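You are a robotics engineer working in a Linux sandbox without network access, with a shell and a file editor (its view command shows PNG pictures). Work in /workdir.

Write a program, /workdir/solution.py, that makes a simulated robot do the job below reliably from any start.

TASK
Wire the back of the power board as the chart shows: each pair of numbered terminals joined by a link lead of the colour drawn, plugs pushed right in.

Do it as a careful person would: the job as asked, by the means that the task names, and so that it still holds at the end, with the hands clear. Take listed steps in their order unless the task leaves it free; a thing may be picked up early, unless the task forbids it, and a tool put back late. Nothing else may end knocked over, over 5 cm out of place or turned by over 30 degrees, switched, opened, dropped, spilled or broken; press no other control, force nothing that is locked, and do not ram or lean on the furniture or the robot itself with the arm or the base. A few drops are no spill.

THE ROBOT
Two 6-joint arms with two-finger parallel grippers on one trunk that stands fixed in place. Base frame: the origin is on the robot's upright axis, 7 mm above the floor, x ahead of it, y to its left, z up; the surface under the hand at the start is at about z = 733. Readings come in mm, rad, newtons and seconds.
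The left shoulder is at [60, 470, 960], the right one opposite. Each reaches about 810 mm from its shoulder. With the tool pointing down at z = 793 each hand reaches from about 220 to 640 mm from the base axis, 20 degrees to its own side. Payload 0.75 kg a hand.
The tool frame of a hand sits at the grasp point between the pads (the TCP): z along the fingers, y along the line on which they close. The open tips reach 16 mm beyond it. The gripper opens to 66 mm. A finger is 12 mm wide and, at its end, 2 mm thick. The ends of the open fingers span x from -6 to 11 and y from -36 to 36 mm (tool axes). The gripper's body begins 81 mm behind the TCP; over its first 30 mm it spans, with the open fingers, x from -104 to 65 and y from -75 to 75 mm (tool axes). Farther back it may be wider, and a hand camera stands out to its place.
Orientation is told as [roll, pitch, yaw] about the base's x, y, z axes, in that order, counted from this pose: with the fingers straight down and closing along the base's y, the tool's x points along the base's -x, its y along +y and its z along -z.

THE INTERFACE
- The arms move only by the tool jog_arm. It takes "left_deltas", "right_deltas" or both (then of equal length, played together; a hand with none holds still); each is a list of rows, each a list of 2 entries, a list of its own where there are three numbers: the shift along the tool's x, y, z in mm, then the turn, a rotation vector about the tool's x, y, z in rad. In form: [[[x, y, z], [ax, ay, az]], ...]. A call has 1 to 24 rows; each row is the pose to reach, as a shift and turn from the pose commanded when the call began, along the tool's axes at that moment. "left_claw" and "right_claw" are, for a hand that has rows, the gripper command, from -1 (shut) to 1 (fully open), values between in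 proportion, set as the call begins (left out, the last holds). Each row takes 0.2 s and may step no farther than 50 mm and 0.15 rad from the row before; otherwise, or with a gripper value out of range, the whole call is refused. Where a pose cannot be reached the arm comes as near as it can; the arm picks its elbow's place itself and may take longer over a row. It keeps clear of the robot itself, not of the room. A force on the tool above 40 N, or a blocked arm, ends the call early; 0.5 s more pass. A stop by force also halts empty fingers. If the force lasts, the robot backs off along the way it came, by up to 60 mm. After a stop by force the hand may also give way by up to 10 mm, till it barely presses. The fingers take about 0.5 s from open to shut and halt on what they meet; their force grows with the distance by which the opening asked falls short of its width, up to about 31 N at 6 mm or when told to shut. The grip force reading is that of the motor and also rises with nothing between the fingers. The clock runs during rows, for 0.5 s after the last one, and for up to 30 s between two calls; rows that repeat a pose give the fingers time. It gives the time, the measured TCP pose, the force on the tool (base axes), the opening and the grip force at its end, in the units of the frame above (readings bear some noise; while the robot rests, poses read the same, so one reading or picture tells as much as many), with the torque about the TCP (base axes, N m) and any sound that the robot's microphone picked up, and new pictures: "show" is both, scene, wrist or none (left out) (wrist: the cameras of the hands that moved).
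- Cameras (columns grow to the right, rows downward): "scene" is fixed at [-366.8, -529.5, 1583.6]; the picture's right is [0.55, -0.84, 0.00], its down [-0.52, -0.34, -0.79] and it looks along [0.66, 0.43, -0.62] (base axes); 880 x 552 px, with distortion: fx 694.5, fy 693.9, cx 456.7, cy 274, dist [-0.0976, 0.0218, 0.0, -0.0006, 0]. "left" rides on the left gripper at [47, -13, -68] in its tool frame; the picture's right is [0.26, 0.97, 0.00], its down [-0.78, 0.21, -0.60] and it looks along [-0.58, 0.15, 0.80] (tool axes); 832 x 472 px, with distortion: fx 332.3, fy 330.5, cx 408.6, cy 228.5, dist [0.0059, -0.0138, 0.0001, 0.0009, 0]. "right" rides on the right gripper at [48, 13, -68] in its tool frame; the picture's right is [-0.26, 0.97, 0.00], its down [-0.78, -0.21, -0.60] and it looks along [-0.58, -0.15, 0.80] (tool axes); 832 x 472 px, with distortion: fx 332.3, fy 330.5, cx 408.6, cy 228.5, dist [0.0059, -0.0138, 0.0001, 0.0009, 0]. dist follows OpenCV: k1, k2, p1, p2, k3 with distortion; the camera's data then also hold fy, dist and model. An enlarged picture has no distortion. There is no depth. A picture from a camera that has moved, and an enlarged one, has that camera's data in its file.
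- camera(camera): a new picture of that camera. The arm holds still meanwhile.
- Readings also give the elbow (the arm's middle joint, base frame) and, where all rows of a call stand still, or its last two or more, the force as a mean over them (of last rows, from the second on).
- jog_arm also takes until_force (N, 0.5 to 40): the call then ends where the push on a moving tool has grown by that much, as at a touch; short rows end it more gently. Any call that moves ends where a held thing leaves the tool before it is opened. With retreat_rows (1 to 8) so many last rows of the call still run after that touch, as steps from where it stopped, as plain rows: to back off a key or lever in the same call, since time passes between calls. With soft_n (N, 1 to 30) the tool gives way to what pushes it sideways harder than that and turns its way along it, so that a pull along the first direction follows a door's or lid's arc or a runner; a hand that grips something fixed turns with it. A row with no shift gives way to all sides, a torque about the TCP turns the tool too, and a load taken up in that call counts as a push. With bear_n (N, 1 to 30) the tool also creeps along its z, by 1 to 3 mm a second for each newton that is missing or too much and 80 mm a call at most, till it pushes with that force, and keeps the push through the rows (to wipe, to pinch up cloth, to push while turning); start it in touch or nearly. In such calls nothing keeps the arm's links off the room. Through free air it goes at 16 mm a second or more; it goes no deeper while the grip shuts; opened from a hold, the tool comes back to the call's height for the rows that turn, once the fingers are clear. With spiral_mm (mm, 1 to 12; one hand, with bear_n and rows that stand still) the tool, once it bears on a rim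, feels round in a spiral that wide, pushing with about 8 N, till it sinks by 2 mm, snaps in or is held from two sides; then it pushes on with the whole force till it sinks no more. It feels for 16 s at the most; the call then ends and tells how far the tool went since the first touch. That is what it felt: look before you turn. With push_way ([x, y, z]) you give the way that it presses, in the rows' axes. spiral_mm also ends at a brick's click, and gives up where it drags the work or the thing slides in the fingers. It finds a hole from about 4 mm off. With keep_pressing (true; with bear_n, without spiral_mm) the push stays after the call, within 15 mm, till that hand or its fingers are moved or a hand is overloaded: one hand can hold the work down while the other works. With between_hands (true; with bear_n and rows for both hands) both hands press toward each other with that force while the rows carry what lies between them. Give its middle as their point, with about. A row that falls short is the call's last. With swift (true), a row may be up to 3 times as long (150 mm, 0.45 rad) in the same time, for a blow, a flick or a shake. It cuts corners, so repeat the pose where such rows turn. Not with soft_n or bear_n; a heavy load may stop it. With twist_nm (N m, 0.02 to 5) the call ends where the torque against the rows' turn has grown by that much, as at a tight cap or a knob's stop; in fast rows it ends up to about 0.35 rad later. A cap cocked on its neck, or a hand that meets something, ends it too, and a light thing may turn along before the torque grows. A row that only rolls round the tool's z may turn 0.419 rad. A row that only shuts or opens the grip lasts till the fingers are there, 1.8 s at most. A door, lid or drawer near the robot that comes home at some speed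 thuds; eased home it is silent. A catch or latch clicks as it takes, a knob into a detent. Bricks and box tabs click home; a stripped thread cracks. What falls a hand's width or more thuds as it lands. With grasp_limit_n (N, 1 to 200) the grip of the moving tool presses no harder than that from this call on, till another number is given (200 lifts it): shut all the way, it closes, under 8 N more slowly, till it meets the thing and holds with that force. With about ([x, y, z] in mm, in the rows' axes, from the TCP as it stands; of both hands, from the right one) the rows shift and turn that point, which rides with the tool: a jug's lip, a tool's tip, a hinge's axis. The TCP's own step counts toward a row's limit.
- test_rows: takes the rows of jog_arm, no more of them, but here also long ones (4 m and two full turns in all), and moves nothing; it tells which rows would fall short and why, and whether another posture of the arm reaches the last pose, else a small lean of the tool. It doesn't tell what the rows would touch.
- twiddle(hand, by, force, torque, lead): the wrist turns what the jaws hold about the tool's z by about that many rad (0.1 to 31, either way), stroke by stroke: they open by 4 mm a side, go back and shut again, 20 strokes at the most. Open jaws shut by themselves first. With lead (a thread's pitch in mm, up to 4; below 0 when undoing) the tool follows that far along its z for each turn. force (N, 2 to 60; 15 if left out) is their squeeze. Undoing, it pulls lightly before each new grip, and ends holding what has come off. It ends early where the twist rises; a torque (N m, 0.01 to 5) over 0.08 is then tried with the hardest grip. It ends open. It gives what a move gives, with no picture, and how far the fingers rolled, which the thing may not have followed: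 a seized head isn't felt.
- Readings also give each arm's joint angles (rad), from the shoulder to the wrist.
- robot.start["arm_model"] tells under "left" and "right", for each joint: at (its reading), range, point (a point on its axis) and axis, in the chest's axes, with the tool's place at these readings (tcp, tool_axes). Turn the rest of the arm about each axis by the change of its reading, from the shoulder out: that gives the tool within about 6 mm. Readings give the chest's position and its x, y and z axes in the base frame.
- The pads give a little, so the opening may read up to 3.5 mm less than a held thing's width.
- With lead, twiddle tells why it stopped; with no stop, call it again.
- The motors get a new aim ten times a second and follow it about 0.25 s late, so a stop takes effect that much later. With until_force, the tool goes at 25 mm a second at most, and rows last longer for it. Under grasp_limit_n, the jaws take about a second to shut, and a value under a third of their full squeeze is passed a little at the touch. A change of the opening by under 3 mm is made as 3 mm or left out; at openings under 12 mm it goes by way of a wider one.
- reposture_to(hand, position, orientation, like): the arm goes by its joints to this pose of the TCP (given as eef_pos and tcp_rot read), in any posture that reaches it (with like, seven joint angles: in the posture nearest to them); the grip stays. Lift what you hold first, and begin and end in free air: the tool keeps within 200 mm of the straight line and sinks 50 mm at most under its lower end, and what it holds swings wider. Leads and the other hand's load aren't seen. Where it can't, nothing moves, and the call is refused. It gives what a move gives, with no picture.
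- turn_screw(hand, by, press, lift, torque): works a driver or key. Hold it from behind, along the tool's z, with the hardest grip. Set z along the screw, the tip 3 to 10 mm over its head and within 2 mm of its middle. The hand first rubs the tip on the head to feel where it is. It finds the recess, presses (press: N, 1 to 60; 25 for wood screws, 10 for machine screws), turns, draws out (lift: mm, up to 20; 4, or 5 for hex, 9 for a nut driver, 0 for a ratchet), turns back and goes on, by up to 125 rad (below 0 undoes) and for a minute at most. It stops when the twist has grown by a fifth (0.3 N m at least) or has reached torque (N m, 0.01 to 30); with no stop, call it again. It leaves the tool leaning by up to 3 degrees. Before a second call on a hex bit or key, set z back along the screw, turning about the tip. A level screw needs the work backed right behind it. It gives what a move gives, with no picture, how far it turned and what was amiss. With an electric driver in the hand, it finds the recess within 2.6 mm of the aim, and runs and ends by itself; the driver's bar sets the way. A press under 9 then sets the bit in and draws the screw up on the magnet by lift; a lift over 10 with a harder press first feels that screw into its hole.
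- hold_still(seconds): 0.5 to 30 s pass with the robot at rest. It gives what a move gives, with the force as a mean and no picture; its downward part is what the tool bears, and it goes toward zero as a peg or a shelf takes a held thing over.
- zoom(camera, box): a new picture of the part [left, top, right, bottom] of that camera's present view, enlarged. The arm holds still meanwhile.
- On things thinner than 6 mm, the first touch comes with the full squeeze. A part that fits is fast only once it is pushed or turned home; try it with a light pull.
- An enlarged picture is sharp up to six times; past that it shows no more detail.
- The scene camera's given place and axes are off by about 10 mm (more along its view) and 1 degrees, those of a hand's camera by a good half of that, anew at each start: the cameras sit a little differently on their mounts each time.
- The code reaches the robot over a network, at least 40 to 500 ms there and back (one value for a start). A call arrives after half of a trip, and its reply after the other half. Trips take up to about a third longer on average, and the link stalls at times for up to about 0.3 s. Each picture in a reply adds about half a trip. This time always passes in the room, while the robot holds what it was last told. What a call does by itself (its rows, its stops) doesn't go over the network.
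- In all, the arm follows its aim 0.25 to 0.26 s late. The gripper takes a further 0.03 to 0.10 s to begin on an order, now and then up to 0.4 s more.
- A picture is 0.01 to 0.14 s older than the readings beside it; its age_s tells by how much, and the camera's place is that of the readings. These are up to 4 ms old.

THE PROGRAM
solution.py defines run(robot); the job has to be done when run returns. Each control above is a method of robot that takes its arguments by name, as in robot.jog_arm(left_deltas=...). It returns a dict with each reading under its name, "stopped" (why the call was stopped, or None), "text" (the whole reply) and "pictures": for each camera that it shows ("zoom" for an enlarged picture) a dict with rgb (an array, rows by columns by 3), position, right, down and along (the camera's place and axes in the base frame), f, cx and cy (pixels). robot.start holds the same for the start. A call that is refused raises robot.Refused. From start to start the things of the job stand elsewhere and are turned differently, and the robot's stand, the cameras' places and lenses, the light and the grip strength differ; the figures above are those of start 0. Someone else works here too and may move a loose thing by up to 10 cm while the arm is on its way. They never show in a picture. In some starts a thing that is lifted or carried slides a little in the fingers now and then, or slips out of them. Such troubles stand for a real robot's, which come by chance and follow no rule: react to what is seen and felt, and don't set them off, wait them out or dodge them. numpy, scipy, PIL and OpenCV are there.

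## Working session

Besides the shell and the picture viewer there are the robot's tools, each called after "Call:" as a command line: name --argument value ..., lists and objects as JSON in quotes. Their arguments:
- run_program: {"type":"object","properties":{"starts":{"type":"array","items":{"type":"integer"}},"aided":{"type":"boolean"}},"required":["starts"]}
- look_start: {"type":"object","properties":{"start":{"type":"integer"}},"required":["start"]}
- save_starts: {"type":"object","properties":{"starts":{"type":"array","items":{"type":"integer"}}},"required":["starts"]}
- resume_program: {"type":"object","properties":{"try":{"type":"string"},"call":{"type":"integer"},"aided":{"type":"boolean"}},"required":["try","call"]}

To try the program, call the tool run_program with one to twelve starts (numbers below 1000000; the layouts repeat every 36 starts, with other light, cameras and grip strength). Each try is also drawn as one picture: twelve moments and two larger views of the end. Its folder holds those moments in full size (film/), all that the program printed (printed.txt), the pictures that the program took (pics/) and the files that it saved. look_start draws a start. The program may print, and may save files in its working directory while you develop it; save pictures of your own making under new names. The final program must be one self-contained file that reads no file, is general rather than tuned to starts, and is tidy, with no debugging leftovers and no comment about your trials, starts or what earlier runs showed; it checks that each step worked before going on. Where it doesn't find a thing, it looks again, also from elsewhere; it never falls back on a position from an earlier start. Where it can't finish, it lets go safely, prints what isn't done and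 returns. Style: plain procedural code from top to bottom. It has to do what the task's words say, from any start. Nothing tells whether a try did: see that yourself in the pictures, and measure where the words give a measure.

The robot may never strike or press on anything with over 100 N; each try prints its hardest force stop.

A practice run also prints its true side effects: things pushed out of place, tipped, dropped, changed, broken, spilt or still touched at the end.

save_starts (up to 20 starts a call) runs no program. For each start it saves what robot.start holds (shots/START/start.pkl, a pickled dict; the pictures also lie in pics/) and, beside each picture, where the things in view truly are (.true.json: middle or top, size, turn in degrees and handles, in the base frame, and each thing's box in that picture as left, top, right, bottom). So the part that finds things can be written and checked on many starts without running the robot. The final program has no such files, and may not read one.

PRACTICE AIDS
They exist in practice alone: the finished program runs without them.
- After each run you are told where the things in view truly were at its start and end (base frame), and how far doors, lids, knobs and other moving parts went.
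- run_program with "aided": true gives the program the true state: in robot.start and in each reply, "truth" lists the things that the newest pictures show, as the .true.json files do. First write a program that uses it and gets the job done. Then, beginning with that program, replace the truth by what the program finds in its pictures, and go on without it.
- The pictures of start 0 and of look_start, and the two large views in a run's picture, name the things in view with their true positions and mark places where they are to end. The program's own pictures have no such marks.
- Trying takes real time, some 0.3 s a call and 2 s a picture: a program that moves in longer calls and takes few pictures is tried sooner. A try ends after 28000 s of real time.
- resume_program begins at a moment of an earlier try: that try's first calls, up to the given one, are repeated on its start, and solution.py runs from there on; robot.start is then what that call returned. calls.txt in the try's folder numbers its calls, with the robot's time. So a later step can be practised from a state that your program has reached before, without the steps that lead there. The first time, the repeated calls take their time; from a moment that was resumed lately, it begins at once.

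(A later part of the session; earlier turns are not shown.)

```bash
cd /workdir; cat src/d_board.py src/f_room.py
```

```text
# ---------------------------------------------------------------- pictures

def as_view(picture):
    """An undistorted picture with its camera matrix and the camera's place as it is told."""
    K = np.array([[picture["f"], 0, picture["cx"]], [0, picture["f"], picture["cy"]], [0, 0, 1.0]])
    rgb = picture["rgb"]
    if picture.get("dist") is not None:
        lens = K.copy()
        lens[1, 1] = picture["fy"]
        rgb = cv2.undistort(rgb, lens, np.array(picture["dist"]), None, K)
    return SimpleNamespace(rgb=rgb, K=K, C=np.array(picture["position"], float), layers={}, floor=0,
                           R=np.stack([picture["right"], picture["down"], picture["along"]], 1))


def camera_pose(hand, p, R, mount=None):
    mount = W.mount[hand] if mount is None else mount
    place, axes = W.camera[hand]
    return p + R @ (place + mount[:3]), R @ from_rotvec(mount[3:]) @ axes


def look(hand, box=None):
    """A picture from a hand's camera, with the camera's calibrated place."""
    if not W.at_rest:
        W.reading, W.at_rest = W.robot.hold_still(seconds=0.5), True
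    box = (0, 0) + W.frame if box is None else box
    view = as_view(W.robot.zoom(camera=hand, box=[int(round(b)) for b in box])["pictures"]["zoom"])
    view.hand, view.motors, view.tool, view.width = hand, read_joints(hand), pose(hand), opening(hand)
    view.C, view.R = camera_pose(hand, *view.tool)
    return view


def project(view, points):
    p = (points - view.C) @ (view.R @ view.K.T)
    return p[..., :2] / np.maximum(p[..., 2:], 1e-3)


def rays(view, pixels):
    return np.concatenate([pixels, np.ones_like(pixels[..., :1])], -1) @ (view.R @ np.linalg.inv(view.K)).T


def on_level(view, pixels, z):
    d = rays(view, pixels)
    return view.C + d * (z - view.C[2]) / d[..., 2:]


def top_view(view, corner, shape, pitch, image=None):
    """The picture laid on the level of `corner`; columns run along x and rows along y."""
    H = view.K @ view.R.T @ np.stack([[pitch, 0, 0], [0, pitch, 0], corner - view.C], 1)
    top = cv2.warpPerspective(view.rgb if image is None else image, H, shape[::-1],
                              flags=cv2.INTER_LINEAR | cv2.WARP_INVERSE_MAP)
    rows, columns = np.ogrid[:shape[0], :shape[1]]
    top[H[2, 0] * columns + H[2, 1] * rows + H[2, 2] <= 0] = 0
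    return top


# ---------------------------------------------------------------- the board

def find_rings(view, corner, shape, pitch):
    """Middles of the brass rings on white, on the level of `corner`, the clearest first."""
    light = np.log(top_view(view, corner, shape, pitch).astype(np.float32) + 12)
    yellow = np.minimum(light[..., 0], light[..., 1] + 0.15) - light[..., 2]
    half = int(8.5 / pitch)
    x, y = np.meshgrid(*[np.arange(-half, half + 1) * pitch] * 2)
    radius, angle = np.hypot(x, y), np.arctan2(y, x)
    ring, around = (radius > 2.3) & (radius < 4.6), (radius > 5.8) & (radius < 7.8)
    quarters = []
    for k in range(4):
        sector = np.cos(angle - k * np.pi / 2) > 0.6
        a, b = ring & sector, around & sector
        quarters.append(cv2.filter2D(yellow, -1, (a / a.sum() - b / b.sum()).astype(np.float32)))
    score, weakest = np.mean(quarters, 0), np.min(quarters, 0)
    white = cv2.filter2D(light.min(2), -1, (around / around.sum()).astype(np.float32)) > np.log(70)
    peak = (score == cv2.dilate(score, np.ones((half, half), np.uint8))) & (weakest > 0.05) & (weakest > 0.4 * score)
    v, u = np.nonzero((peak & white)[1:-1, 1:-1])
    order = np.argsort(-score[v + 1, u + 1])[:30]
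    v, u = v[order] + 1, u[order] + 1
    middle = score[v, u]
    du = (score[v, u - 1] - score[v, u + 1]) / (2 * (score[v, u - 1] + score[v, u + 1] - 2 * middle) - 1e-9)
    dv = (score[v - 1, u] - score[v + 1, u]) / (2 * (score[v - 1, u] + score[v + 1, u] - 2 * middle) - 1e-9)
    return corner + pitch * np.stack([u + du, v + dv, 0 * du], 1)


def find_sockets(view):
    """Which sockets a picture shows, and at which pixels, with no knowledge of the board's place."""
    rings = find_rings(view, np.array([250.0, -350.0, W.top]), (1170, 670), 0.6)
    seen, model = rings[:, 0] + 1j * rings[:, 1], SOCKETS[:, 0] + 1j * SOCKETS[:, 1]
    i, j = np.nonzero(np.abs(np.abs(model[:, None] - model) - 85) < 45)
    best, expected = 4.0, None
    for a in range(len(seen)):
        for b in range(a):
            turn = (seen[a] - seen[b]) / (model[i] - model[j])
            likely = (np.abs(np.abs(turn) - 1) < 0.25) & (np.abs(np.angle(turn)) < 0.5)
            if likely.any():
                guess = seen[a] + turn[likely, None] * (model - model[i[likely], None])
                score = np.exp(-(np.abs(guess[:, :, None] - seen).min(2) / 4) ** 2).sum(1)
                if score.max() > best:
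                    best, expected = score.max(), guess[score.argmax()]
    if expected is None:
        return None
    for tolerance in (6, 6, 3, 1.5):
        gaps = np.abs(expected[:, None] - seen)
        ids = np.nonzero(gaps.min(1) < tolerance)[0]
        matched = rings[gaps.argmin(1)[ids]]
        H = cv2.findHomography(SOCKETS[ids], matched[:, :2], 0)[0] if len(ids) >= 7 else None
        if H is None:
            return None
        expected = cv2.perspectiveTransform(SOCKETS[None], H)[0] @ [1, 1j]
    return ids, project(view, matched)


def from_board(points, board=None):
    """Base coordinates of points told in the board's nominal frame, whose z is zero on top of the blocks."""
    x, y, z, yaw, scale = W.board if board is None else board
    points = np.asarray(points, float)
    if points.shape[-1] == 2:
        points = np.concatenate([points, np.zeros_like(points[..., :1])], -1)
    return scale * points @ rot_z(yaw).T + [x, y, z]


def to_board(points):
    return (points - W.board[:3]) @ rot_z(W.board[3]) / W.board[4]


def locate_board():
    """A first rough place for the board, from the start's pictures or from a look along the table."""
    views = [as_view(picture) for picture in W.robot.start["pictures"].values()]
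    posts = [(hand, np.array([x, SIDE[hand] * y, 1020.0]), tilt)
             for x, y, tilt in ((330, 90, -0.1), (260, 40, -0.1), (380, 150, 0.1)) for hand in HANDS]
    while True:
        middles = []
        for view in views:
            found = find_sockets(view)
            if found is not None:
                middles.append((on_level(view, found[1], W.top)[:, :2] - SOCKETS[found[0]]).mean(0))
        if middles:
            W.board = np.r_[np.median(middles, 0), W.top, 0.0, 1.0]
            return
        if not posts:
            raise Trouble("the board was not found")
        hand, p, tilt = posts.pop(0)
        park(OTHER[hand])
        swing(hand, inverse(hand, p, attitude(0, tilt)))
        views = [look(hand)]


def park(hand):
    p, R = pose(hand)
    if np.linalg.norm(p - parking(hand)) > 30:
        swing(hand, inverse(hand, parking(hand), attitude(0)))


def parking(hand):
    return np.array([330.0, 480.0 * SIDE[hand], 1010.0])


def calibration_postures(hand, count, rng):
    """Well spread postures that show the board above the fingers, in a short order."""
    middle, found = W.board[:3], []
    for _ in range(40000):
        p = rng.uniform([230, middle[1] - 120, 860], [middle[0] + 10, middle[1] + 120, 1040]) + [0, 80 * SIDE[hand], 0]
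        R = attitude(*rng.uniform([-1.3, -0.5, -0.4], [1.3, 0.6, 0.4]))
        C, axes = camera_pose(hand, p, R)
        x, y, depth = axes.T @ (middle - C)
        if not (170 < depth < 330 and abs(x) < 0.35 * depth and -0.5 * depth < y < -0.25 * depth):
            continue
        q = inverse(hand, p, R)
        if joint_margin(hand, q) > 0.12 and abs(q[3]) < 1.8 and (p + R @ [-104, 0, -111])[0] < middle[0] + 80:
            found.append(q)
        if len(found) == 120:
            break
    found = np.array(found)
    chosen = [found[0]]
    while len(chosen) < count:
        gaps = np.linalg.norm((found[:, None] - chosen) * [2, 2, 2, 1, 1.5, 0.6], axis=2).min(1)
        chosen.append(found[gaps.argmax()])
    ordered = [joints(hand)]
    while chosen:
        ordered.append(chosen.pop(int(np.argmin([np.abs(q - ordered[-1]).max() for q in chosen]))))
    return ordered[1:]


def finger_hull(width, side, length=60.0):
    """Corners, in the tool's frame, of the wedge that ends a finger."""
    return np.array([(x, side * (width / 2 + y), FINGERTIP[2] - back) for back in (0, length)
                     for x in (-1.7 - 0.45 * back, 8.5 + 0.215 * back) for y in (0.075 * back, 1.7 + 0.44 * back)])


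def fill_hull(image, pixels, value):
    cv2.fillConvexPoly(image, cv2.convexHull(np.round(np.clip(pixels, -9000, 9000) * 16).astype(np.int32)),
                       value, cv2.LINE_AA, 4)


def find_fingertips(hand, views):
    """Directions from a hand's camera to its open fingertips, which stay dark in all its pictures."""
    dark = -np.log(np.max([view.rgb.max(2) for view in views], 0).clip(70, 170).astype(np.float32))
    own = SimpleNamespace(K=views[0].K)
    own.C, own.R = camera_pose(hand, np.zeros(3), np.eye(3))
    directions = []
    for side in (1, -1):
        tip = project(own, FINGERTIP + [0, 33 * side, 0])
        stencil = np.zeros((61, 61), np.uint8)
        fill_hull(stencil, project(own, finger_hull(66, side)) - tip + 30, 255)
        patch = cv2.getRectSubPix(dark, (161, 161), tuple(map(float, tip)))
        score = cv2.resize(cv2.matchTemplate(patch, stencil.astype(np.float32), cv2.TM_CCOEFF_NORMED),
                           None, fx=4, fy=4, interpolation=cv2.INTER_CUBIC)
        _, best, _, place = cv2.minMaxLoc(score)
        if best < 0.85:
            return None
        directions.append((tip + (np.array(place) - 1.5) / 4 - 50 - own.K[:2, 2]) / own.K[0, 0])
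    return np.array(directions)


def fit_calibration():
    """The board's place and size, the arms' errors and the cameras' mounts that explain all sightings."""
    spread = np.tile(np.r_[[0.012] * 3, [0.05] * 3, [6.0] * 3, [0.02] * 3, [2.0] * 3], 2)
    tips = FINGERTIP + np.array([[0, 33, 0], [0, -33, 0]])

    def misses(x):
        places, parts, errors = from_board(SOCKETS, x[:5]), [], dict(zip(HANDS, x[5:].reshape(2, 15)))
        for hand, directions in W.fingertips.items():
            if directions is not None:
                C, R = camera_pose(hand, np.zeros(3), np.eye(3), errors[hand][6:12])
                local = (tips - C) @ R
                parts.append((local[:, :2] - directions * local[:, 2:]).ravel() / 0.15)
        for hand, motors, ids, directions in W.sightings:
            own = errors[hand]
            C, R = camera_pose(hand, *forward(hand, motors + own[:6]), own[6:12])
            local = (places[ids] - C + W.stand[hand] - own[12:]) @ R
            miss = local[:, :2] - directions * local[:, 2:]
            common = miss.mean(0)
            parts.append(np.r_[common / 0.5, (miss - common).ravel() / 0.4])
        return np.concatenate(parts + [x[5:] / spread, [(x[4] - 0.97) / 0.05]])

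    x = np.concatenate([W.board] + [np.r_[W.offset[hand], W.mount[hand], W.stand[hand]] for hand in HANDS])
    x = least_squares(misses, x, x_scale="jac", max_nfev=6).x
    x = least_squares(misses, x, x_scale="jac", loss="cauchy", f_scale=2.0, max_nfev=12).x
    misfit = np.median(np.abs(misses(x)))
    W.board, W.top = x[:5], x[2]
    for hand, own in zip(HANDS, x[5:].reshape(2, 15)):
        W.offset[hand], W.mount[hand], W.stand[hand] = own[:6], own[6:12], own[12:]
    return misfit


def calibrate():
    locate_board()
    rng = np.random.default_rng(0)
    for hand in HANDS:
        park(OTHER[hand])
        views = []
        for count in (9, 5, 5):
            for q in calibration_postures(hand, count, rng):
                swing(hand, q, width=66)
                view = look(hand)
                views.append(view)
                found = find_sockets(view)
                if found is not None:
                    W.sightings.append((hand, view.motors, found[0], (found[1] - view.K[:2, 2]) / view.K[0, 0]))
            sightings = sum(s[0] == hand for s in W.sightings)
            for _ in range(2 * (sightings >= 3)):
                W.fingertips[hand] = find_fingertips(hand, views)
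                misfit = fit_calibration()
            if sightings >= 8 and misfit < 1 and W.fingertips[hand] is not None:
                break
        else:
            raise Trouble("the %s arm could not be calibrated" % hand)


def begin(robot):
    W.robot, W.reading, W.at_rest, W.top, W.sightings = robot, robot.start, True, 783.0, []
    W.offset, W.mount, W.stand = ({hand: np.zeros(n) for hand in HANDS} for n in (6, 6, 3))
    W.fingertips, W.aim, W.strain, W.doubt, W.stock = {}, {}, {}, {}, {}
    W.fitted = {}  # the colour of the plug in each socket that has one
    W.pressed, W.home, W.proud = set(), set(), set()  # sockets where it was pushed, and did or did not go right in
    W.engaged, W.mishaps = False, 0  # whether the fingers are at a plug whose pin may be in a socket
    W.misses = dict.fromkeys(HANDS, 0)
    W.frame = robot.start["pictures"]["left"]["rgb"].shape[1::-1]
    W.camera, W.lens = {}, {}
    for hand in HANDS:
        view, (p, R) = as_view(robot.start["pictures"][hand]), read_pose(hand)
        W.camera[hand] = (R.T @ (view.C - p), Rotation.from_matrix(R.T @ view.R).as_matrix())
        W.lens[hand] = view.K
        forget_aim(hand)


# ---------------------------------------------------------------- room for the hand

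def level(z):
    return W.board[2] + W.board[4] * z


def ground(points):
    """Height of whatever stands fixed under the points: table, board, chart or the robot's own base plate."""
    x, y, _ = to_board(points).T
    top = np.where(np.abs(y) < 300, np.maximum(TABLE + 2.5 * (x - 150), TABLE), TABLE)
    for x0, x1, y0, y1, z in BOXES:
        top = np.where((x > x0) & (x < x1) & (y > y0) & (y < y1), z, top)
    return np.where(points[..., 0] < 180, 833, level(top))


def obstacles(around, floor):
    """Points on all that rises above a floor near a place, with the fitted plugs but for one at that very place."""
    grids = [np.mgrid[-reach:reach:pitch, -reach:reach:pitch, 0:1].reshape(3, -1).T
             for reach, pitch in ((48, 2.5), (170, 10))]
    points = np.concatenate(grids) + around
    points[:, 2] = ground(points)
    upright = np.array([radius * heading(k * np.pi / 4) + z * UP for k in range(8)
                        for z, radius in ((8, 5), (14, 5), (20, 5), (26, 5), (31, 3), (36, 2.5))])
    plugs = [socket_at(n) + W.board[4] * upright for n in W.fitted if np.linalg.norm(socket_at(n) - around) > 7]
    return np.concatenate([points[points[:, 2] > floor]] + plugs)


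def socket_at(number):
    return from_board(SOCKETS[number - 1])


def clearance(points, p, R, width):
    """How far the points keep from the fingers, the gripper's rails and its cameras."""
    x, y, z = ((points - p) @ R).T
    y, back = np.abs(y), FINGERTIP[2] - z
    fingers = [-back, 0.91 * (-1.7 - 0.45 * back - x), 0.98 * (x - 8.5 - 0.215 * back),
               0.92 * (y - width / 2 - 1.7 - 0.44 * back), back - 90]
    rails = [y - 80, -40 - x, x - 25, 86 - back, back - 120]
    cameras = [y - 35, -122 - x, x - 65, np.where(x > 0, 94, 104) - back]
    return np.min([np.max(fingers, 0), np.max(rails, 0) - 3, np.max(cameras, 0) - 3], initial=50)


def bearing(hand, point):
    offset = point - shoulder(hand)
    return np.arctan2(offset[1], offset[0])


def distance(hand, point):
    return np.linalg.norm((point - shoulder(hand))[:2])


def reaches(hand, p, R):
    return joint_margin(hand, inverse(hand, p, R)) > 0


def reach_out(hand, point, carried, least_tilt=0.0):
    """The most upright pose that brings a point riding with the tool to a place."""
    for tilt in np.arange(least_tilt, 1.2, 0.05):
        for skew in (0, 0.5, -0.5):
            R = attitude(bearing(hand, point) + skew, tilt)
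            if reaches(hand, point - R @ carried, R):
                return point - R @ carried, R
    raise Trouble("a place is beyond the %s arm's reach" % hand)


def crossing_level(hand, goal, least):
    """The level at which to carry a plug to a place: above the standing cords, if the way leads over the board."""
    x, y, _ = to_board(np.linspace(pose(hand)[0], goal, 20)).T
    return level(140 if W.fitted and np.any((np.abs(x) < 50) & (np.abs(y) < 140)) else least)


def take_turn(hand):
    """Only one arm works at a time."""
    other = OTHER[hand]
    if np.linalg.norm(pose(other)[0] - parking(other)) > 30:
        travel(other, parking(other), attitude(0), level(110))
```

```bash
cd /workdir; cat src/e_plugs.py src/c_motion.py
```

```text
# ---------------------------------------------------------------- seeing plugs
# A plug's pose is its base, where the pin leaves the body, and its axis, along which the pin points.

def tint(view, colour):
    """How much each pixel has of a lead's colour: about 0 around it, 1 on it, and NaN behind the fingers."""
    if colour not in view.layers:
        r, g, b = cv2.split(np.log(cv2.GaussianBlur(view.rgb.astype(np.float32), (0, 0), 0.7) + 12))
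        most, least = np.maximum(np.maximum(r, g), b), np.minimum(np.minimum(r, g), b)
        if colour == "red":
            amount = r - g - 0.2 - 0.5 * np.maximum(g - b - 0.3, 0)
        elif colour == "yellow":
            amount = g - b - 0.2 - 1.5 * np.maximum(np.abs(r - g - 0.2) - 0.25, 0)
        elif colour == "green":
            amount = g - r
        else:
            amount = np.percentile(most, 80) - 0.15 - most - 1.5 * np.maximum(most - least - 0.25, 0)
        amount = np.maximum(amount / 0.7, 0)
        hidden = np.zeros(amount.shape, np.uint8)
        for side in (1, -1):
            fill_hull(hidden, project(view, view.tool[0] + finger_hull(view.width, side, 80) @ view.tool[1].T), 255)
        amount[cv2.dilate(hidden, None, iterations=int(view.K[0, 0] / 90)) > 0] = np.nan
        view.layers[colour] = amount
    return view.layers[colour]


def sample(image, pixels):
    return cv2.remap(image, pixels.astype(np.float32), None, cv2.INTER_LINEAR, borderValue=(np.nan,) * 3)


def outline(view, base, axis, half):
    """Pixels on the outlines of many plugs, and outward steps of a millimetre from them.

    Each row of `half` tells a point of one half: how far along the axis, the radius there, and the angle from the
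    flank round that circle toward the pin.
    """
    out, radius, angle = np.concatenate([half, np.multiply(half, [1, 1, -1]) + [0, 0, np.pi]]).T
    sight = unit(base - view.C)
    across = unit(np.cross(axis, sight))
    along = np.cross(sight, across)
    slant = np.abs(np.sum(axis * sight, 1, keepdims=True))
    places = W.board[4] * np.stack([out, radius * np.cos(angle), radius * np.sin(angle)], 1)
    points = base[:, None] + places @ np.stack([axis, across, slant * along], 1)
    normals = np.stack([np.cos(angle), np.sin(angle)], 1) @ np.stack([(slant + 0.05) * across, along], 1)
    pixels = project(view, points)
    return pixels, project(view, points + unit(normals)) - pixels


def likeness(view, colour, base, axis, reaches):
    """How well each of many poses fits the coloured body and tail of a plug in a picture, up to 1."""
    half = [(-t, RADIUS, 0) for t in np.linspace(1.5, BODY - 1.5, 9)] + [(0, RADIUS, a) for a in (0.6, 0.75, 0.9, 1.05)]
    half += [(-BODY, RADIUS, -0.55)] + [(-BODY - t, 3.6 - 0.1 * t, 0) for t in (4, 6.5, 9)]
    image, (pixels, outward) = tint(view, colour), outline(view, base, axis, half)
    core, pin = (sample(image, project(view, base[:, None] + W.board[4] * out[:, None] * axis[:, None]))
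                 for out in (np.linspace(-5, -32, 8), np.linspace(7, 12, 3)))
    mean = np.nansum(core, 1, keepdims=True) / (np.isfinite(core).sum(1, keepdims=True) + 1e-6)
    score = (-0.5 * np.nan_to_num(np.abs(core - mean)).mean(1) - np.maximum(0.6 - mean[:, 0], 0)
             - 0.4 * np.nan_to_num(np.clip(pin - mean + 0.4, 0, 0.4)).mean(1))
    for reach in reaches:
        step = sample(image, pixels - reach * outward) - sample(image, pixels + reach * outward)
        score += np.nan_to_num(np.tanh(step / 0.4), nan=0.3).mean(1) / len(reaches)
    return score


def edges(view, blur):
    """Each pixel's edge, as the cosine and sine of twice its direction, about as strong whatever its contrast."""
    if blur and blur not in view.layers:
        view.layers[blur] = cv2.GaussianBlur(edges(view, 0), (0, 0), blur) * np.hypot(1, blur / 1.1)
    elif blur not in view.layers:
        light = np.sqrt(view.rgb.astype(np.float32) + 10)
        down, right = np.gradient(cv2.GaussianBlur(light, (0, 0), 1.3), axis=(0, 1))
        field = ((down - 1j * right) ** 2).sum(2)
        power = np.abs(field)
        shading = cv2.morphologyEx(power, cv2.MORPH_OPEN, disc(9))
        field /= cv2.dilate(power, disc(5)) + 12 * np.median(power) + 6 * shading + 1e-9
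        view.layers[0] = cv2.merge([field.real, field.imag])
    return view.layers[blur]


def contour(view, base, axis):
    """The edges that many plugs show: pixels of both ends of each short piece, and how much it counts."""
    sight = unit(base - view.C)
    across = unit(np.cross(axis, sight))
    frame = np.stack([axis, across, np.cross(axis, across)], 1) * W.board[4]
    slant = np.sum(axis * sight, 1, keepdims=True)
    face, covered = np.clip(-12 * slant, 0, 1), 4.6 * slant / np.sqrt(1.0001 - slant ** 2)
    quarter, pin = np.linspace(0, np.pi / 2, 6), np.linspace(0, PIN - 2, 11)
    lines = [(np.linspace(1 - BODY, -8, 7), RADIUS, 0, 0.5), (np.linspace(-8, 0, 6), RADIUS, 0, 1),
             (0, RADIUS, quarter, 2 - 0.8 * face), (0, RADIUS, -0.7 * quarter, 2 * face),
             (0.4 - BODY, RADIUS - 0.2, quarter, 1), (pin, 1.75, 0, np.clip((pin[1:] - covered) / 1.2, 0, 1)),
             (PIN - np.array([2, 1, 0, 0, 0]), [1.75, 1.45, 1.1, 1.1, 1.1], [0, 0.1, 0.3, 0.9, np.pi / 2], 3)]
    starts, ends, weights = [], [], []
    for out, radius, angle, weight in lines:
        for side in (1, -1):
            points = np.stack(np.broadcast_arrays(out, side * np.cos(angle) * radius, np.sin(angle) * radius), 1)
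            starts.append(points[:-1])
            ends.append(points[1:])
            weights.append(weight * np.ones((len(base), len(points) - 1)))
    starts, ends = (base[:, None] + np.concatenate(points) @ frame for points in (starts, ends))
    return project(view, starts), project(view, ends), np.hstack(weights) * (ends[..., 2] > view.floor)


def traced(view, base, axis, blur):
    """How much of the contours of many plugs runs along edges, less what finds none."""
    starts, ends, weights = contour(view, base, axis)
    x, y = np.moveaxis(ends - starts, 2, 0)
    found = sample(edges(view, blur), (starts + ends) / 2)
    length = np.hypot(x, y) + 1e-6
    along = (found[..., 0] * (x * x - y * y) + found[..., 1] * 2 * x * y) / length ** 2
    millimetre = view.K[0, 0] / np.linalg.norm(base - view.C, axis=1)
    return np.nansum(weights * length * (np.clip(along, 0, 0.9) - 0.3), 1) / millimetre / 50


def refine(rate, base, axis, spread, turn, rounds=14):
    """The pose near the given one that is rated best, by a shrinking random search."""
    rng = np.random.default_rng(0)
    best = mean = np.r_[base, axis]
    scatter = np.diag(np.r_[np.ones(3) * spread, np.ones(3) * turn] ** 2)
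    for _ in range(rounds):
        poses = np.vstack([best, rng.multivariate_normal(mean, scatter, 400)])
        poses[:, 3:] = unit(poses[:, 3:])
        scores = rate(poses[:, :3], poses[:, 3:])
        elite = poses[np.argsort(-scores)[:40]]
        scatter = 0.15 * scatter + 0.85 * (elite - mean).T @ (elite - mean) / len(elite)
        best, mean = elite[0], elite.mean(0)
    return SimpleNamespace(base=best[:3], axis=best[3:], score=scores.max())


def best_fit(views, colour, guesses, unlikely):
    """The plug that fits enlarged pictures best, starting from groups of guessed bases and axes.

    A plug in plain view scores over 0.45, and one behind a cord about 0.25.
    """
    def rate(blur):
        def rated(base, axis):
            return np.mean([(1 if blur > 1 else 0.5) * likeness(view, colour, base, axis, (1.0,))
                            + traced(view, base, axis, blur) for view in views], 0) - unlikely(base, axis)
        return rated

    def leading(fits, count):
        return sorted(fits, key=lambda fit: -fit.score)[:count]

    fits = []
    for bases, axes in guesses:
        scores = rate(4)(bases, axes)
        fits.append(SimpleNamespace(base=bases[scores.argmax()], axis=axes[scores.argmax()], score=scores.max()))
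    fits = [refine(rate(2), fit.base, fit.axis, 0.8, 0.045, 5) for fit in leading(fits, 8)]
    plug = leading([refine(rate(len(views) - 1), fit.base, fit.axis, 0.35, 0.02, 10) for fit in leading(fits, 4)], 1)[0]
    plug.colour, plug.view = colour, views[-1]
    return plug


def disc(size):
    return cv2.getStructuringElement(cv2.MORPH_ELLIPSE, (size, size))


def find_plugs(view, colour, around, reach):
    """The plugs of a colour that seem to lie on the level of a point and within reach of it."""
    corner, size, half = around - [reach, reach, 0], int(2 * reach), W.board[4] * BODY / 2
    top = np.nan_to_num(top_view(view, corner, (size, size), 1.0, tint(view, colour)))
    blob = cv2.erode(top, disc(5)) - cv2.morphologyEx(top, cv2.MORPH_OPEN, disc(25))
    blob[::2] = blob[:, ::2] = 0
    rows, columns = np.nonzero((blob > 0.2) & (top > 0.5))
    seeds = corner + np.stack([columns, rows, 0 * rows], 1)[np.argsort(-blob[rows, columns])[:2500]]
    if not len(seeds):
        return []
    axes = np.array([heading(yaw) for yaw in np.arange(24) * np.pi / 12])
    scores = np.array([likeness(view, colour, seeds + half * axis, 0 * seeds + axis, (2.0,)) for axis in axes])
    plugs = []
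    while scores.max() > 0.35 and len(plugs) < 3 + reach / 18:
        way, seed = np.unravel_index(scores.argmax(), scores.shape)
        plug = max((refine(lambda b, a: likeness(view, colour, b, a, (1.0, 2.0)), seeds[seed] + half * axis, axis,
                           [2, 2, 0], [0.12, 0.12, 0], 5) for axis in (axes[way], -axes[way])), key=lambda p: p.score)
        plug.colour, plug.view = colour, view
        plugs.append(plug)
        scores[:, (off_plug(plug, seeds) < 6) | (np.linalg.norm(seeds - seeds[seed], axis=1) < 4)] = 0
    return plugs


def off_plug(plug, points):
    """Distances from the stretch of a plug's axis that runs through its body and tail."""
    along = np.clip((points - plug.base) @ plug.axis, -W.board[4] * (BODY + TAIL), 0)
    return np.linalg.norm(points - plug.base - along[..., None] * plug.axis, axis=-1)


def middle(plug):
    return plug.base - W.board[4] * BODY / 2 * plug.axis


def resting_plug(views, guess):
    """The pose of a loose plug that was taken to lie flat; it may lean or hang, and point either way."""
    out, radius = W.board[4] * np.array([[PIN, 0, -BODY / 2, -BODY, -BODY - TAIL], [1.1, RADIUS, RADIUS, RADIUS, 2.6]])

    def unlikely(base, axis):
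        points = (base[:, None] + out[:, None] * axis[:, None]).reshape(-1, 3)
        gaps = (points[:, 2] - ground(points)).reshape(-1, 5) - radius * np.hypot(axis[:, :1], axis[:, 1:2])
        return 0.04 * np.log1p((gaps.min(1) / 3) ** 2) + 0.015 * np.log1p((axis[:, 2] / 0.1) ** 2)

    sight = unit(middle(guess) - guess.view.C)
    across = unit(np.cross(guess.axis, sight))
    along, aside, rise = np.mgrid[-10:11:2.0, -3:4:1.5, -18:56:6.0].reshape(3, -1, 1)
    middles = middle(guess) + along * np.cross(sight, across) + aside * across + rise * sight / min(sight[2], -0.5)
    axes = [from_rotvec(turn * across) @ guess.axis for turn in np.arange(24) * np.pi / 12]
    guesses = [(middles + W.board[4] * BODY / 2 * axis, 0 * middles + axis) for axis in axes if abs(axis @ sight) < 0.95]
    plug = best_fit(views, guess.colour, guesses, unlikely)
    if plug.colour == "black" and not any(gleams(view, plug) for view in views):
        plug.score *= 0.5
    return plug


def gleams(view, plug):
    """Whether a black plug has the bright steel pin that tells it from a shadow."""
    out, aside = np.mgrid[3:12:1.0, -1.2:1.3:0.3][..., None]
    pin = plug.base + out * plug.axis + aside * unit(np.cross(plug.axis, plug.base - view.C))
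    steel, body = (np.log(sample(view.rgb.astype(np.float32), project(view, points)) + 12)
                   for points in (pin, pin - 20 * plug.axis))
    return np.percentile((2 * steel.min(2) - steel.max(2)).max(1), 65) > np.median(body) + 0.75


def ring_near(view, number):
    """Where a picture shows a socket's ring, or None."""
    hole = socket_at(number)
    rings = find_rings(view, hole - [14, 14, 0], (112, 112), 0.25)
    rings = rings[np.linalg.norm(rings - hole, axis=1) < 5]
    return rings[0] if len(rings) else None


def is_bare(view, number):
    """Whether a picture plainly shows a socket with nothing in it: brass all round its hole, and none in the middle."""
    ring = ring_near(view, number)
    if ring is None:
        return False
    places = ring + np.array([0.7, 4.2, 7.5])[:, None, None] * [heading(k * np.pi / 6) for k in range(12)]
    red, green, blue = np.log(sample(view.rgb.astype(np.float32), project(view, places)) + 12).T
    middle, brass, block = np.sort(np.minimum(red, green + 0.15) - blue, 0).T
    return brass[2] > max(middle[-2], block[8]) + 0.25


def standing_plug(view, colour, number):
    """The plug that stands in a socket, or None."""
    hole, view.floor = socket_at(number), level(10)

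    def unlikely(base, axis):
        return (0.05 * np.sum(np.cross(hole - base, axis) ** 2, 1) + 3 * np.sum(axis[:, :2] ** 2, 1)
                + 0.05 * np.maximum(np.abs(base[:, 2] - hole[2] - 5) - 7, 0))

    x, y, rise = np.mgrid[-0.16:0.17:0.04, -0.16:0.17:0.04, -1:1.1:1].reshape(3, -1)
    axes = unit(np.stack([x, y, 0 * x - 1], 1))
    plug = best_fit([view], colour, [(hole - (gap + rise)[:, None] * axes, axes) for gap in range(0, 13, 3)], unlikely)
    return plug if plug.score > 0.18 else None


def looks_flush(view, colour, hole):
    """Whether a plug's body comes right down to its ring or casts a shadow on it; None where the picture hides that."""
    sight, rim = unit(hole - view.C), 5.5 * W.board[4]
    across = unit(np.cross(sight, UP))
    plane = np.stack([across, np.cross(across, sight)])
    light = np.log(cv2.GaussianBlur(view.rgb.astype(np.float32), (0, 0), 1.5) + 12)
    arc = rim * np.array([(np.sin(a), np.cos(a) * sight[2]) for a in np.linspace(-1.4, 1.4, 41)])
    middles = np.mgrid[-5:5:0.15, -5:5:0.15].reshape(2, -1, 1).transpose(1, 2, 0)
    outer, inner = (sample(light, project(view, hole + (middles + k * arc) @ plane))[..., 2] for k in (1.07, 0.93))
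    steps = np.nan_to_num(outer - inner).clip(0, 0.5)
    best = steps.sum(1).argmax()
    places = middles[best] + arc[9:-9, None] + np.arange(1.1, 5, 0.2)[:, None] * [0, 1]
    pixels = project(view, hole + places @ plane)
    columns = sample(light, pixels)
    shade = (columns[:, -5:].mean(1, keepdims=True) - columns[:, :10]).max(1)
    shown = (steps[best, 9:-9] > 0.25) & (sample(tint(view, colour), pixels[:, -5:]).min(1) > 0.4)
    return bool(np.median(shade.max(1)[shown]) < 0.45) if shown.sum() >= 7 and sight[2] > -0.9 else None


def cord_across(view, hole):
    """The way from a socket to a cord that seems to lie or hang across its rim, or None."""
    turn, off, along = np.mgrid[0:6.2:0.2, 0:6.1:0.75, -8:8.1:1].reshape(3, -1, 17)
    for height, share in ((2, 1), (9, 0.6)):
        places = (share * off + 1j * along) * np.exp(1j * turn)
        pixels = project(view, hole + np.stack([places.real, places.imag, height + 0 * off], 2))
        covered = np.any([np.nan_to_num(sample(tint(view, colour), pixels)).min(1) > 0.55 for colour in COLOURS], 0)
        if covered.any():
            way = heading(np.angle(np.exp(2j * turn[covered, 0]).sum()) / 2)
            return way if (on_level(view, pixels[covered, 8], hole[2] + 2) - hole).sum(0) @ way > 0 else -way
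    return None


def cord_under(view, hole, ruled_out):
    """The way from a plug to a cord that runs in under its body, unlike some ways ruled out; or None."""
    turn, bend, along = np.mgrid[0:6.2:0.15, -0.3:0.61:0.15, -15:15.1:1].reshape(3, -1, 31)
    sight = np.exp(1j * np.arctan2(*(hole - view.C)[1::-1]))
    tints = []
    for aside in (-3.3, 3.3, 0):
        places = (4.2 + aside + bend * np.maximum(np.abs(along) - 3, 0) + 1j * along) * np.exp(1j * turn)
        pixels = project(view, hole + np.stack([places.real, places.imag, 1.8 + 0 * turn], 2))
        tints.append([sample(tint(view, colour), pixels) for colour in set(W.fitted.values())])
    hidden = (np.abs(places) < 7) | (((places / sight).real > 0) & (np.abs((places / sight).imag) < 7))
    ridge = np.minimum(np.array(tints[2]) - 0.55, tints[2] - np.fmax(tints[0], tints[1]))
    scores = np.nansum(np.where(hidden, 0, np.clip(5 * ridge, -0.5, 1)), 2).max(0)
    for way in ruled_out:
        scores[np.cos(turn[:, 0] - np.arctan2(way[1], way[0])) > 0.9] -= 2
    best = scores > max(scores.max() - 1.5, 2)
    return heading(np.angle(np.exp(1j * turn[best, 0]).sum())) if best.any() else None


def held_plug(view, colour):
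    """The pose, in the tool's frame, of the plug between the fingers."""
    p, R = view.tool

    def unlikely(base, axis):
        off = np.cross(p + R @ GRIP - base, axis) @ R
        return 0.004 * (np.sum((off / [0.7, 1.5, 0.7]) ** 2, 1) + (axis @ R[:, 1] / 0.04) ** 2)

    guesses = []
    for around in np.arange(0.2, 2.3, 0.2):
        angle, out, aside = np.mgrid[around - 0.07:around + 0.1:0.07, 0:28:0.7, -2:3:2.0].reshape(3, -1, 1)
        axes = np.sin(angle) * R[:, 0] + np.cos(angle) * R[:, 2]
        guesses.append((p + R @ GRIP + out * axes + aside * np.cross(axes, R[:, 1]), axes))
    held = best_fit([view], colour, guesses, unlikely)
    held.base, held.axis = (held.base - p) @ R, held.axis @ R
    held.tip, held.angle = held.base + W.board[4] * PIN * held.axis, np.arctan2(held.axis[0], held.axis[2])
    return held


# ---------------------------------------------------------------- motion

def read_pose(hand):
    rpy = W.reading[hand + "_tcp_rot"]
    return np.array(W.reading[hand + "_eef_pos"], float), Rotation.from_euler("xyz", rpy).as_matrix() @ attitude(0)


def read_joints(hand):
    """Motor angles; the tool pose is told more finely than the angles themselves."""
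    told = np.delete(np.array(W.reading[hand + "_joint angles"], float), 2)
    p, R = read_pose(hand)
    solved = inverse(hand, p + W.stand[hand], R)
    return solved if solved is not None and np.abs(solved - told).max() < 0.02 else told


def joints(hand):
    return read_joints(hand) + W.offset[hand]


def pose(hand):
    return forward(hand, joints(hand))


def opening(hand):
    return W.reading[hand + "_gripper_width"]


def pressing(hand):
    return W.reading[hand + "_wrist_force"][2]


def jog(hand, rows, width=None, **options):
    options[hand + "_deltas"] = [[[float(v) for v in shift], [float(v) for v in turn]] for shift, turn in rows]
    if width is not None:
        options[hand + "_claw"] = float(np.clip(width / 33.0 - 1, -1, 1))
    W.at_rest = False
    try:
        W.reading = W.robot.jog_arm(**options)
        stopped = W.reading["stopped"]
    except W.robot.Refused as refusal:
        stopped = str(refusal)
    if stopped:
        forget_aim(hand)
        raise Trouble(stopped)


def slack(hand, q):
    """Each joint's sag and dead band, which grow with the weight that it bears."""
    axes, points, p, _ = links(hand, q)
    lever = np.cross(axes, 0.6 * points[3] + 0.4 * p - points)[:, 2]
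    return SAG * lever, DEAD_BAND + LOADED_BAND * np.abs(lever)


def follow(hand, path, push=None, **options):
    """Run through true joint angles, leading each joint by its dead band.

    The joints are springs: with `push` (N) they are strained to press so at the end.  Without it the tool is
    taken to be free, and what it misses its goal by corrects the estimate of where the motors aim.
    """
    if any(q is None for q in path):
        raise Trouble("the %s arm cannot make a move" % hand)
    last, aims = joints(hand), [W.aim[hand] + W.offset[hand]]
    sag, band = slack(hand, last)
    play = np.clip((aims[0] - last - sag - W.strain[hand]) / band, -1, 1)
    strain = np.zeros(6)
    if push is not None:
        p, R = forward(hand, path[-1])
        strain = jacobian(hand, path[-1], p + R @ FINGERTIP).T @ push / 1000 / STIFFNESS
    for row, q in enumerate(path, 1):
        strained = W.strain[hand] + (strain - W.strain[hand]) * row / len(path)
        urge = q - last + 0.5 * strain / len(path)
        play = np.where(np.abs(urge) > 0.0008 / len(path), np.sign(urge), 0.7 * play)
        sag, band = slack(hand, q)
        aims += joint_path(hand, aims[-1], q + sag + band * play + strained, 48, 0.145)
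        last = q
    poses = [forward(hand, aim - W.offset[hand]) for aim in aims]
    for first in range(0, len(aims) - 1, 24):
        p, R = poses[first]
        jog(hand, [(R.T @ (a - p), to_rotvec(R.T @ A)) for a, A in poses[first + 1:first + 25]], **options)
    W.aim[hand], W.strain[hand] = aims[-1] - W.offset[hand], strain
    if push is None:
        doubt = W.doubt[hand]
        W.aim[hand] += doubt * np.clip(joints(hand) - last, -0.04 * doubt, 0.04 * doubt)
        W.doubt[hand] = max(0.72 * doubt, 0.2)


def forget_aim(hand):
    W.aim[hand], W.strain[hand], W.doubt[hand] = read_joints(hand) + slack(hand, joints(hand))[0], np.zeros(6), 0.9


def relax(hand):
    """Stop pressing, without moving."""
    follow(hand, [joints(hand)] * 3, push=0 * UP)


def joint_path(hand, start, goal, step=30.0, turn=0.11):
    count = 1
    while True:
        path = np.linspace(start, goal, count + 1)
        poses = [forward(hand, q) for q in path]
        need = max(max(np.linalg.norm(a - b) / step, np.arccos(np.clip((np.sum(A * B) - 1) / 2, -1, 1)) / turn)
                   for (a, A), (b, B) in zip(poses, poses[1:]))
        if need <= 1:
            return list(path[1:])
        count = max(count + 1, int(np.ceil(count * need)))


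def straight_path(hand, start, goal, step=30.0, turn=0.11):
    """Joint angles along a straight line between two tool poses; None where the arm cannot follow it."""
    (p, R), (p1, R1) = start, goal
    spin = to_rotvec(R1 @ R.T)
    count = int(max(np.linalg.norm(p1 - p) / step, np.linalg.norm(spin) / turn)) + 1
    path = [inverse(hand, p + (p1 - p) * t, from_rotvec(spin * t) @ R) for t in np.linspace(0, 1, count + 1)]
    if min(joint_margin(hand, q) for q in path[1:]) < -0.06:
        return None
    if path[0] is None or np.abs(np.diff(path, axis=0)).max() > 0.6:
        return None
    return path[1:]


def swing(hand, q, **options):
    follow(hand, joint_path(hand, joints(hand), q), **options)


def move(hand, p, R, step=30.0, turn=0.11, **options):
    follow(hand, straight_path(hand, pose(hand), (p, R), step, turn) or [None], **options)


def lifted(hand, p, R, height):
    """A pose raised to a height, and drawn in as far as the arm needs for that."""
    p = np.r_[p[:2], max(p[2], height)]
    wrist = p - HAND * R[:, 2] - shoulder(hand)
    excess = np.linalg.norm(wrist[:2]) - np.sqrt(SPAN ** 2 - wrist[2] ** 2)
    return p - max(excess, 0) * unit(wrist * [1, 1, 0]), R


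def travel(hand, p, R, height, **options):
    """Go up to a height, across without sinking under it, and down to a pose."""
    ends = []
    for end in (pose(hand), (p, R)):
        above = lifted(hand, *end, height)
        low, high = inverse(hand, *end), inverse(hand, *above)
        if low is None or high is None:
            raise Trouble("the %s arm cannot make a move" % hand)
        ends.append([low] + (straight_path(hand, end, above) or joint_path(hand, low, high)) + [high])
    across = joint_path(hand, ends[0][-1], ends[1][-1])
    for q in across:
        point = forward(hand, q)[0]
        q[1] -= max(height - point[2], 0) / max(np.linalg.norm((point - shoulder(hand))[:2]), 200)
    follow(hand, ends[0][1:] + across + ends[1][-2::-1], **options)


def shift(hand, by, **options):
    p, R = pose(hand)
    move(hand, p + by, R, **options)


def settle(hand, p, R, tolerance=1.0, tries=4):
    """Correct the resting pose until the fingertips are where they should be."""
    for _ in range(tries):
        here, axes = pose(hand)
        if np.linalg.norm(here - p + 20 * (axes - R)[:, 2]) < tolerance:
            break
        move(hand, p, R)
        if np.linalg.norm(pose(hand)[0] - p) > 6 and np.linalg.norm(W.reading[hand + "_wrist_force"]) > 12:
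            raise Trouble("something is in the %s hand's way" % hand)


def grip(hand, width, force=200):
    jog(hand, [(np.zeros(3), np.zeros(3))] * 3, width, grasp_limit_n=force)
```

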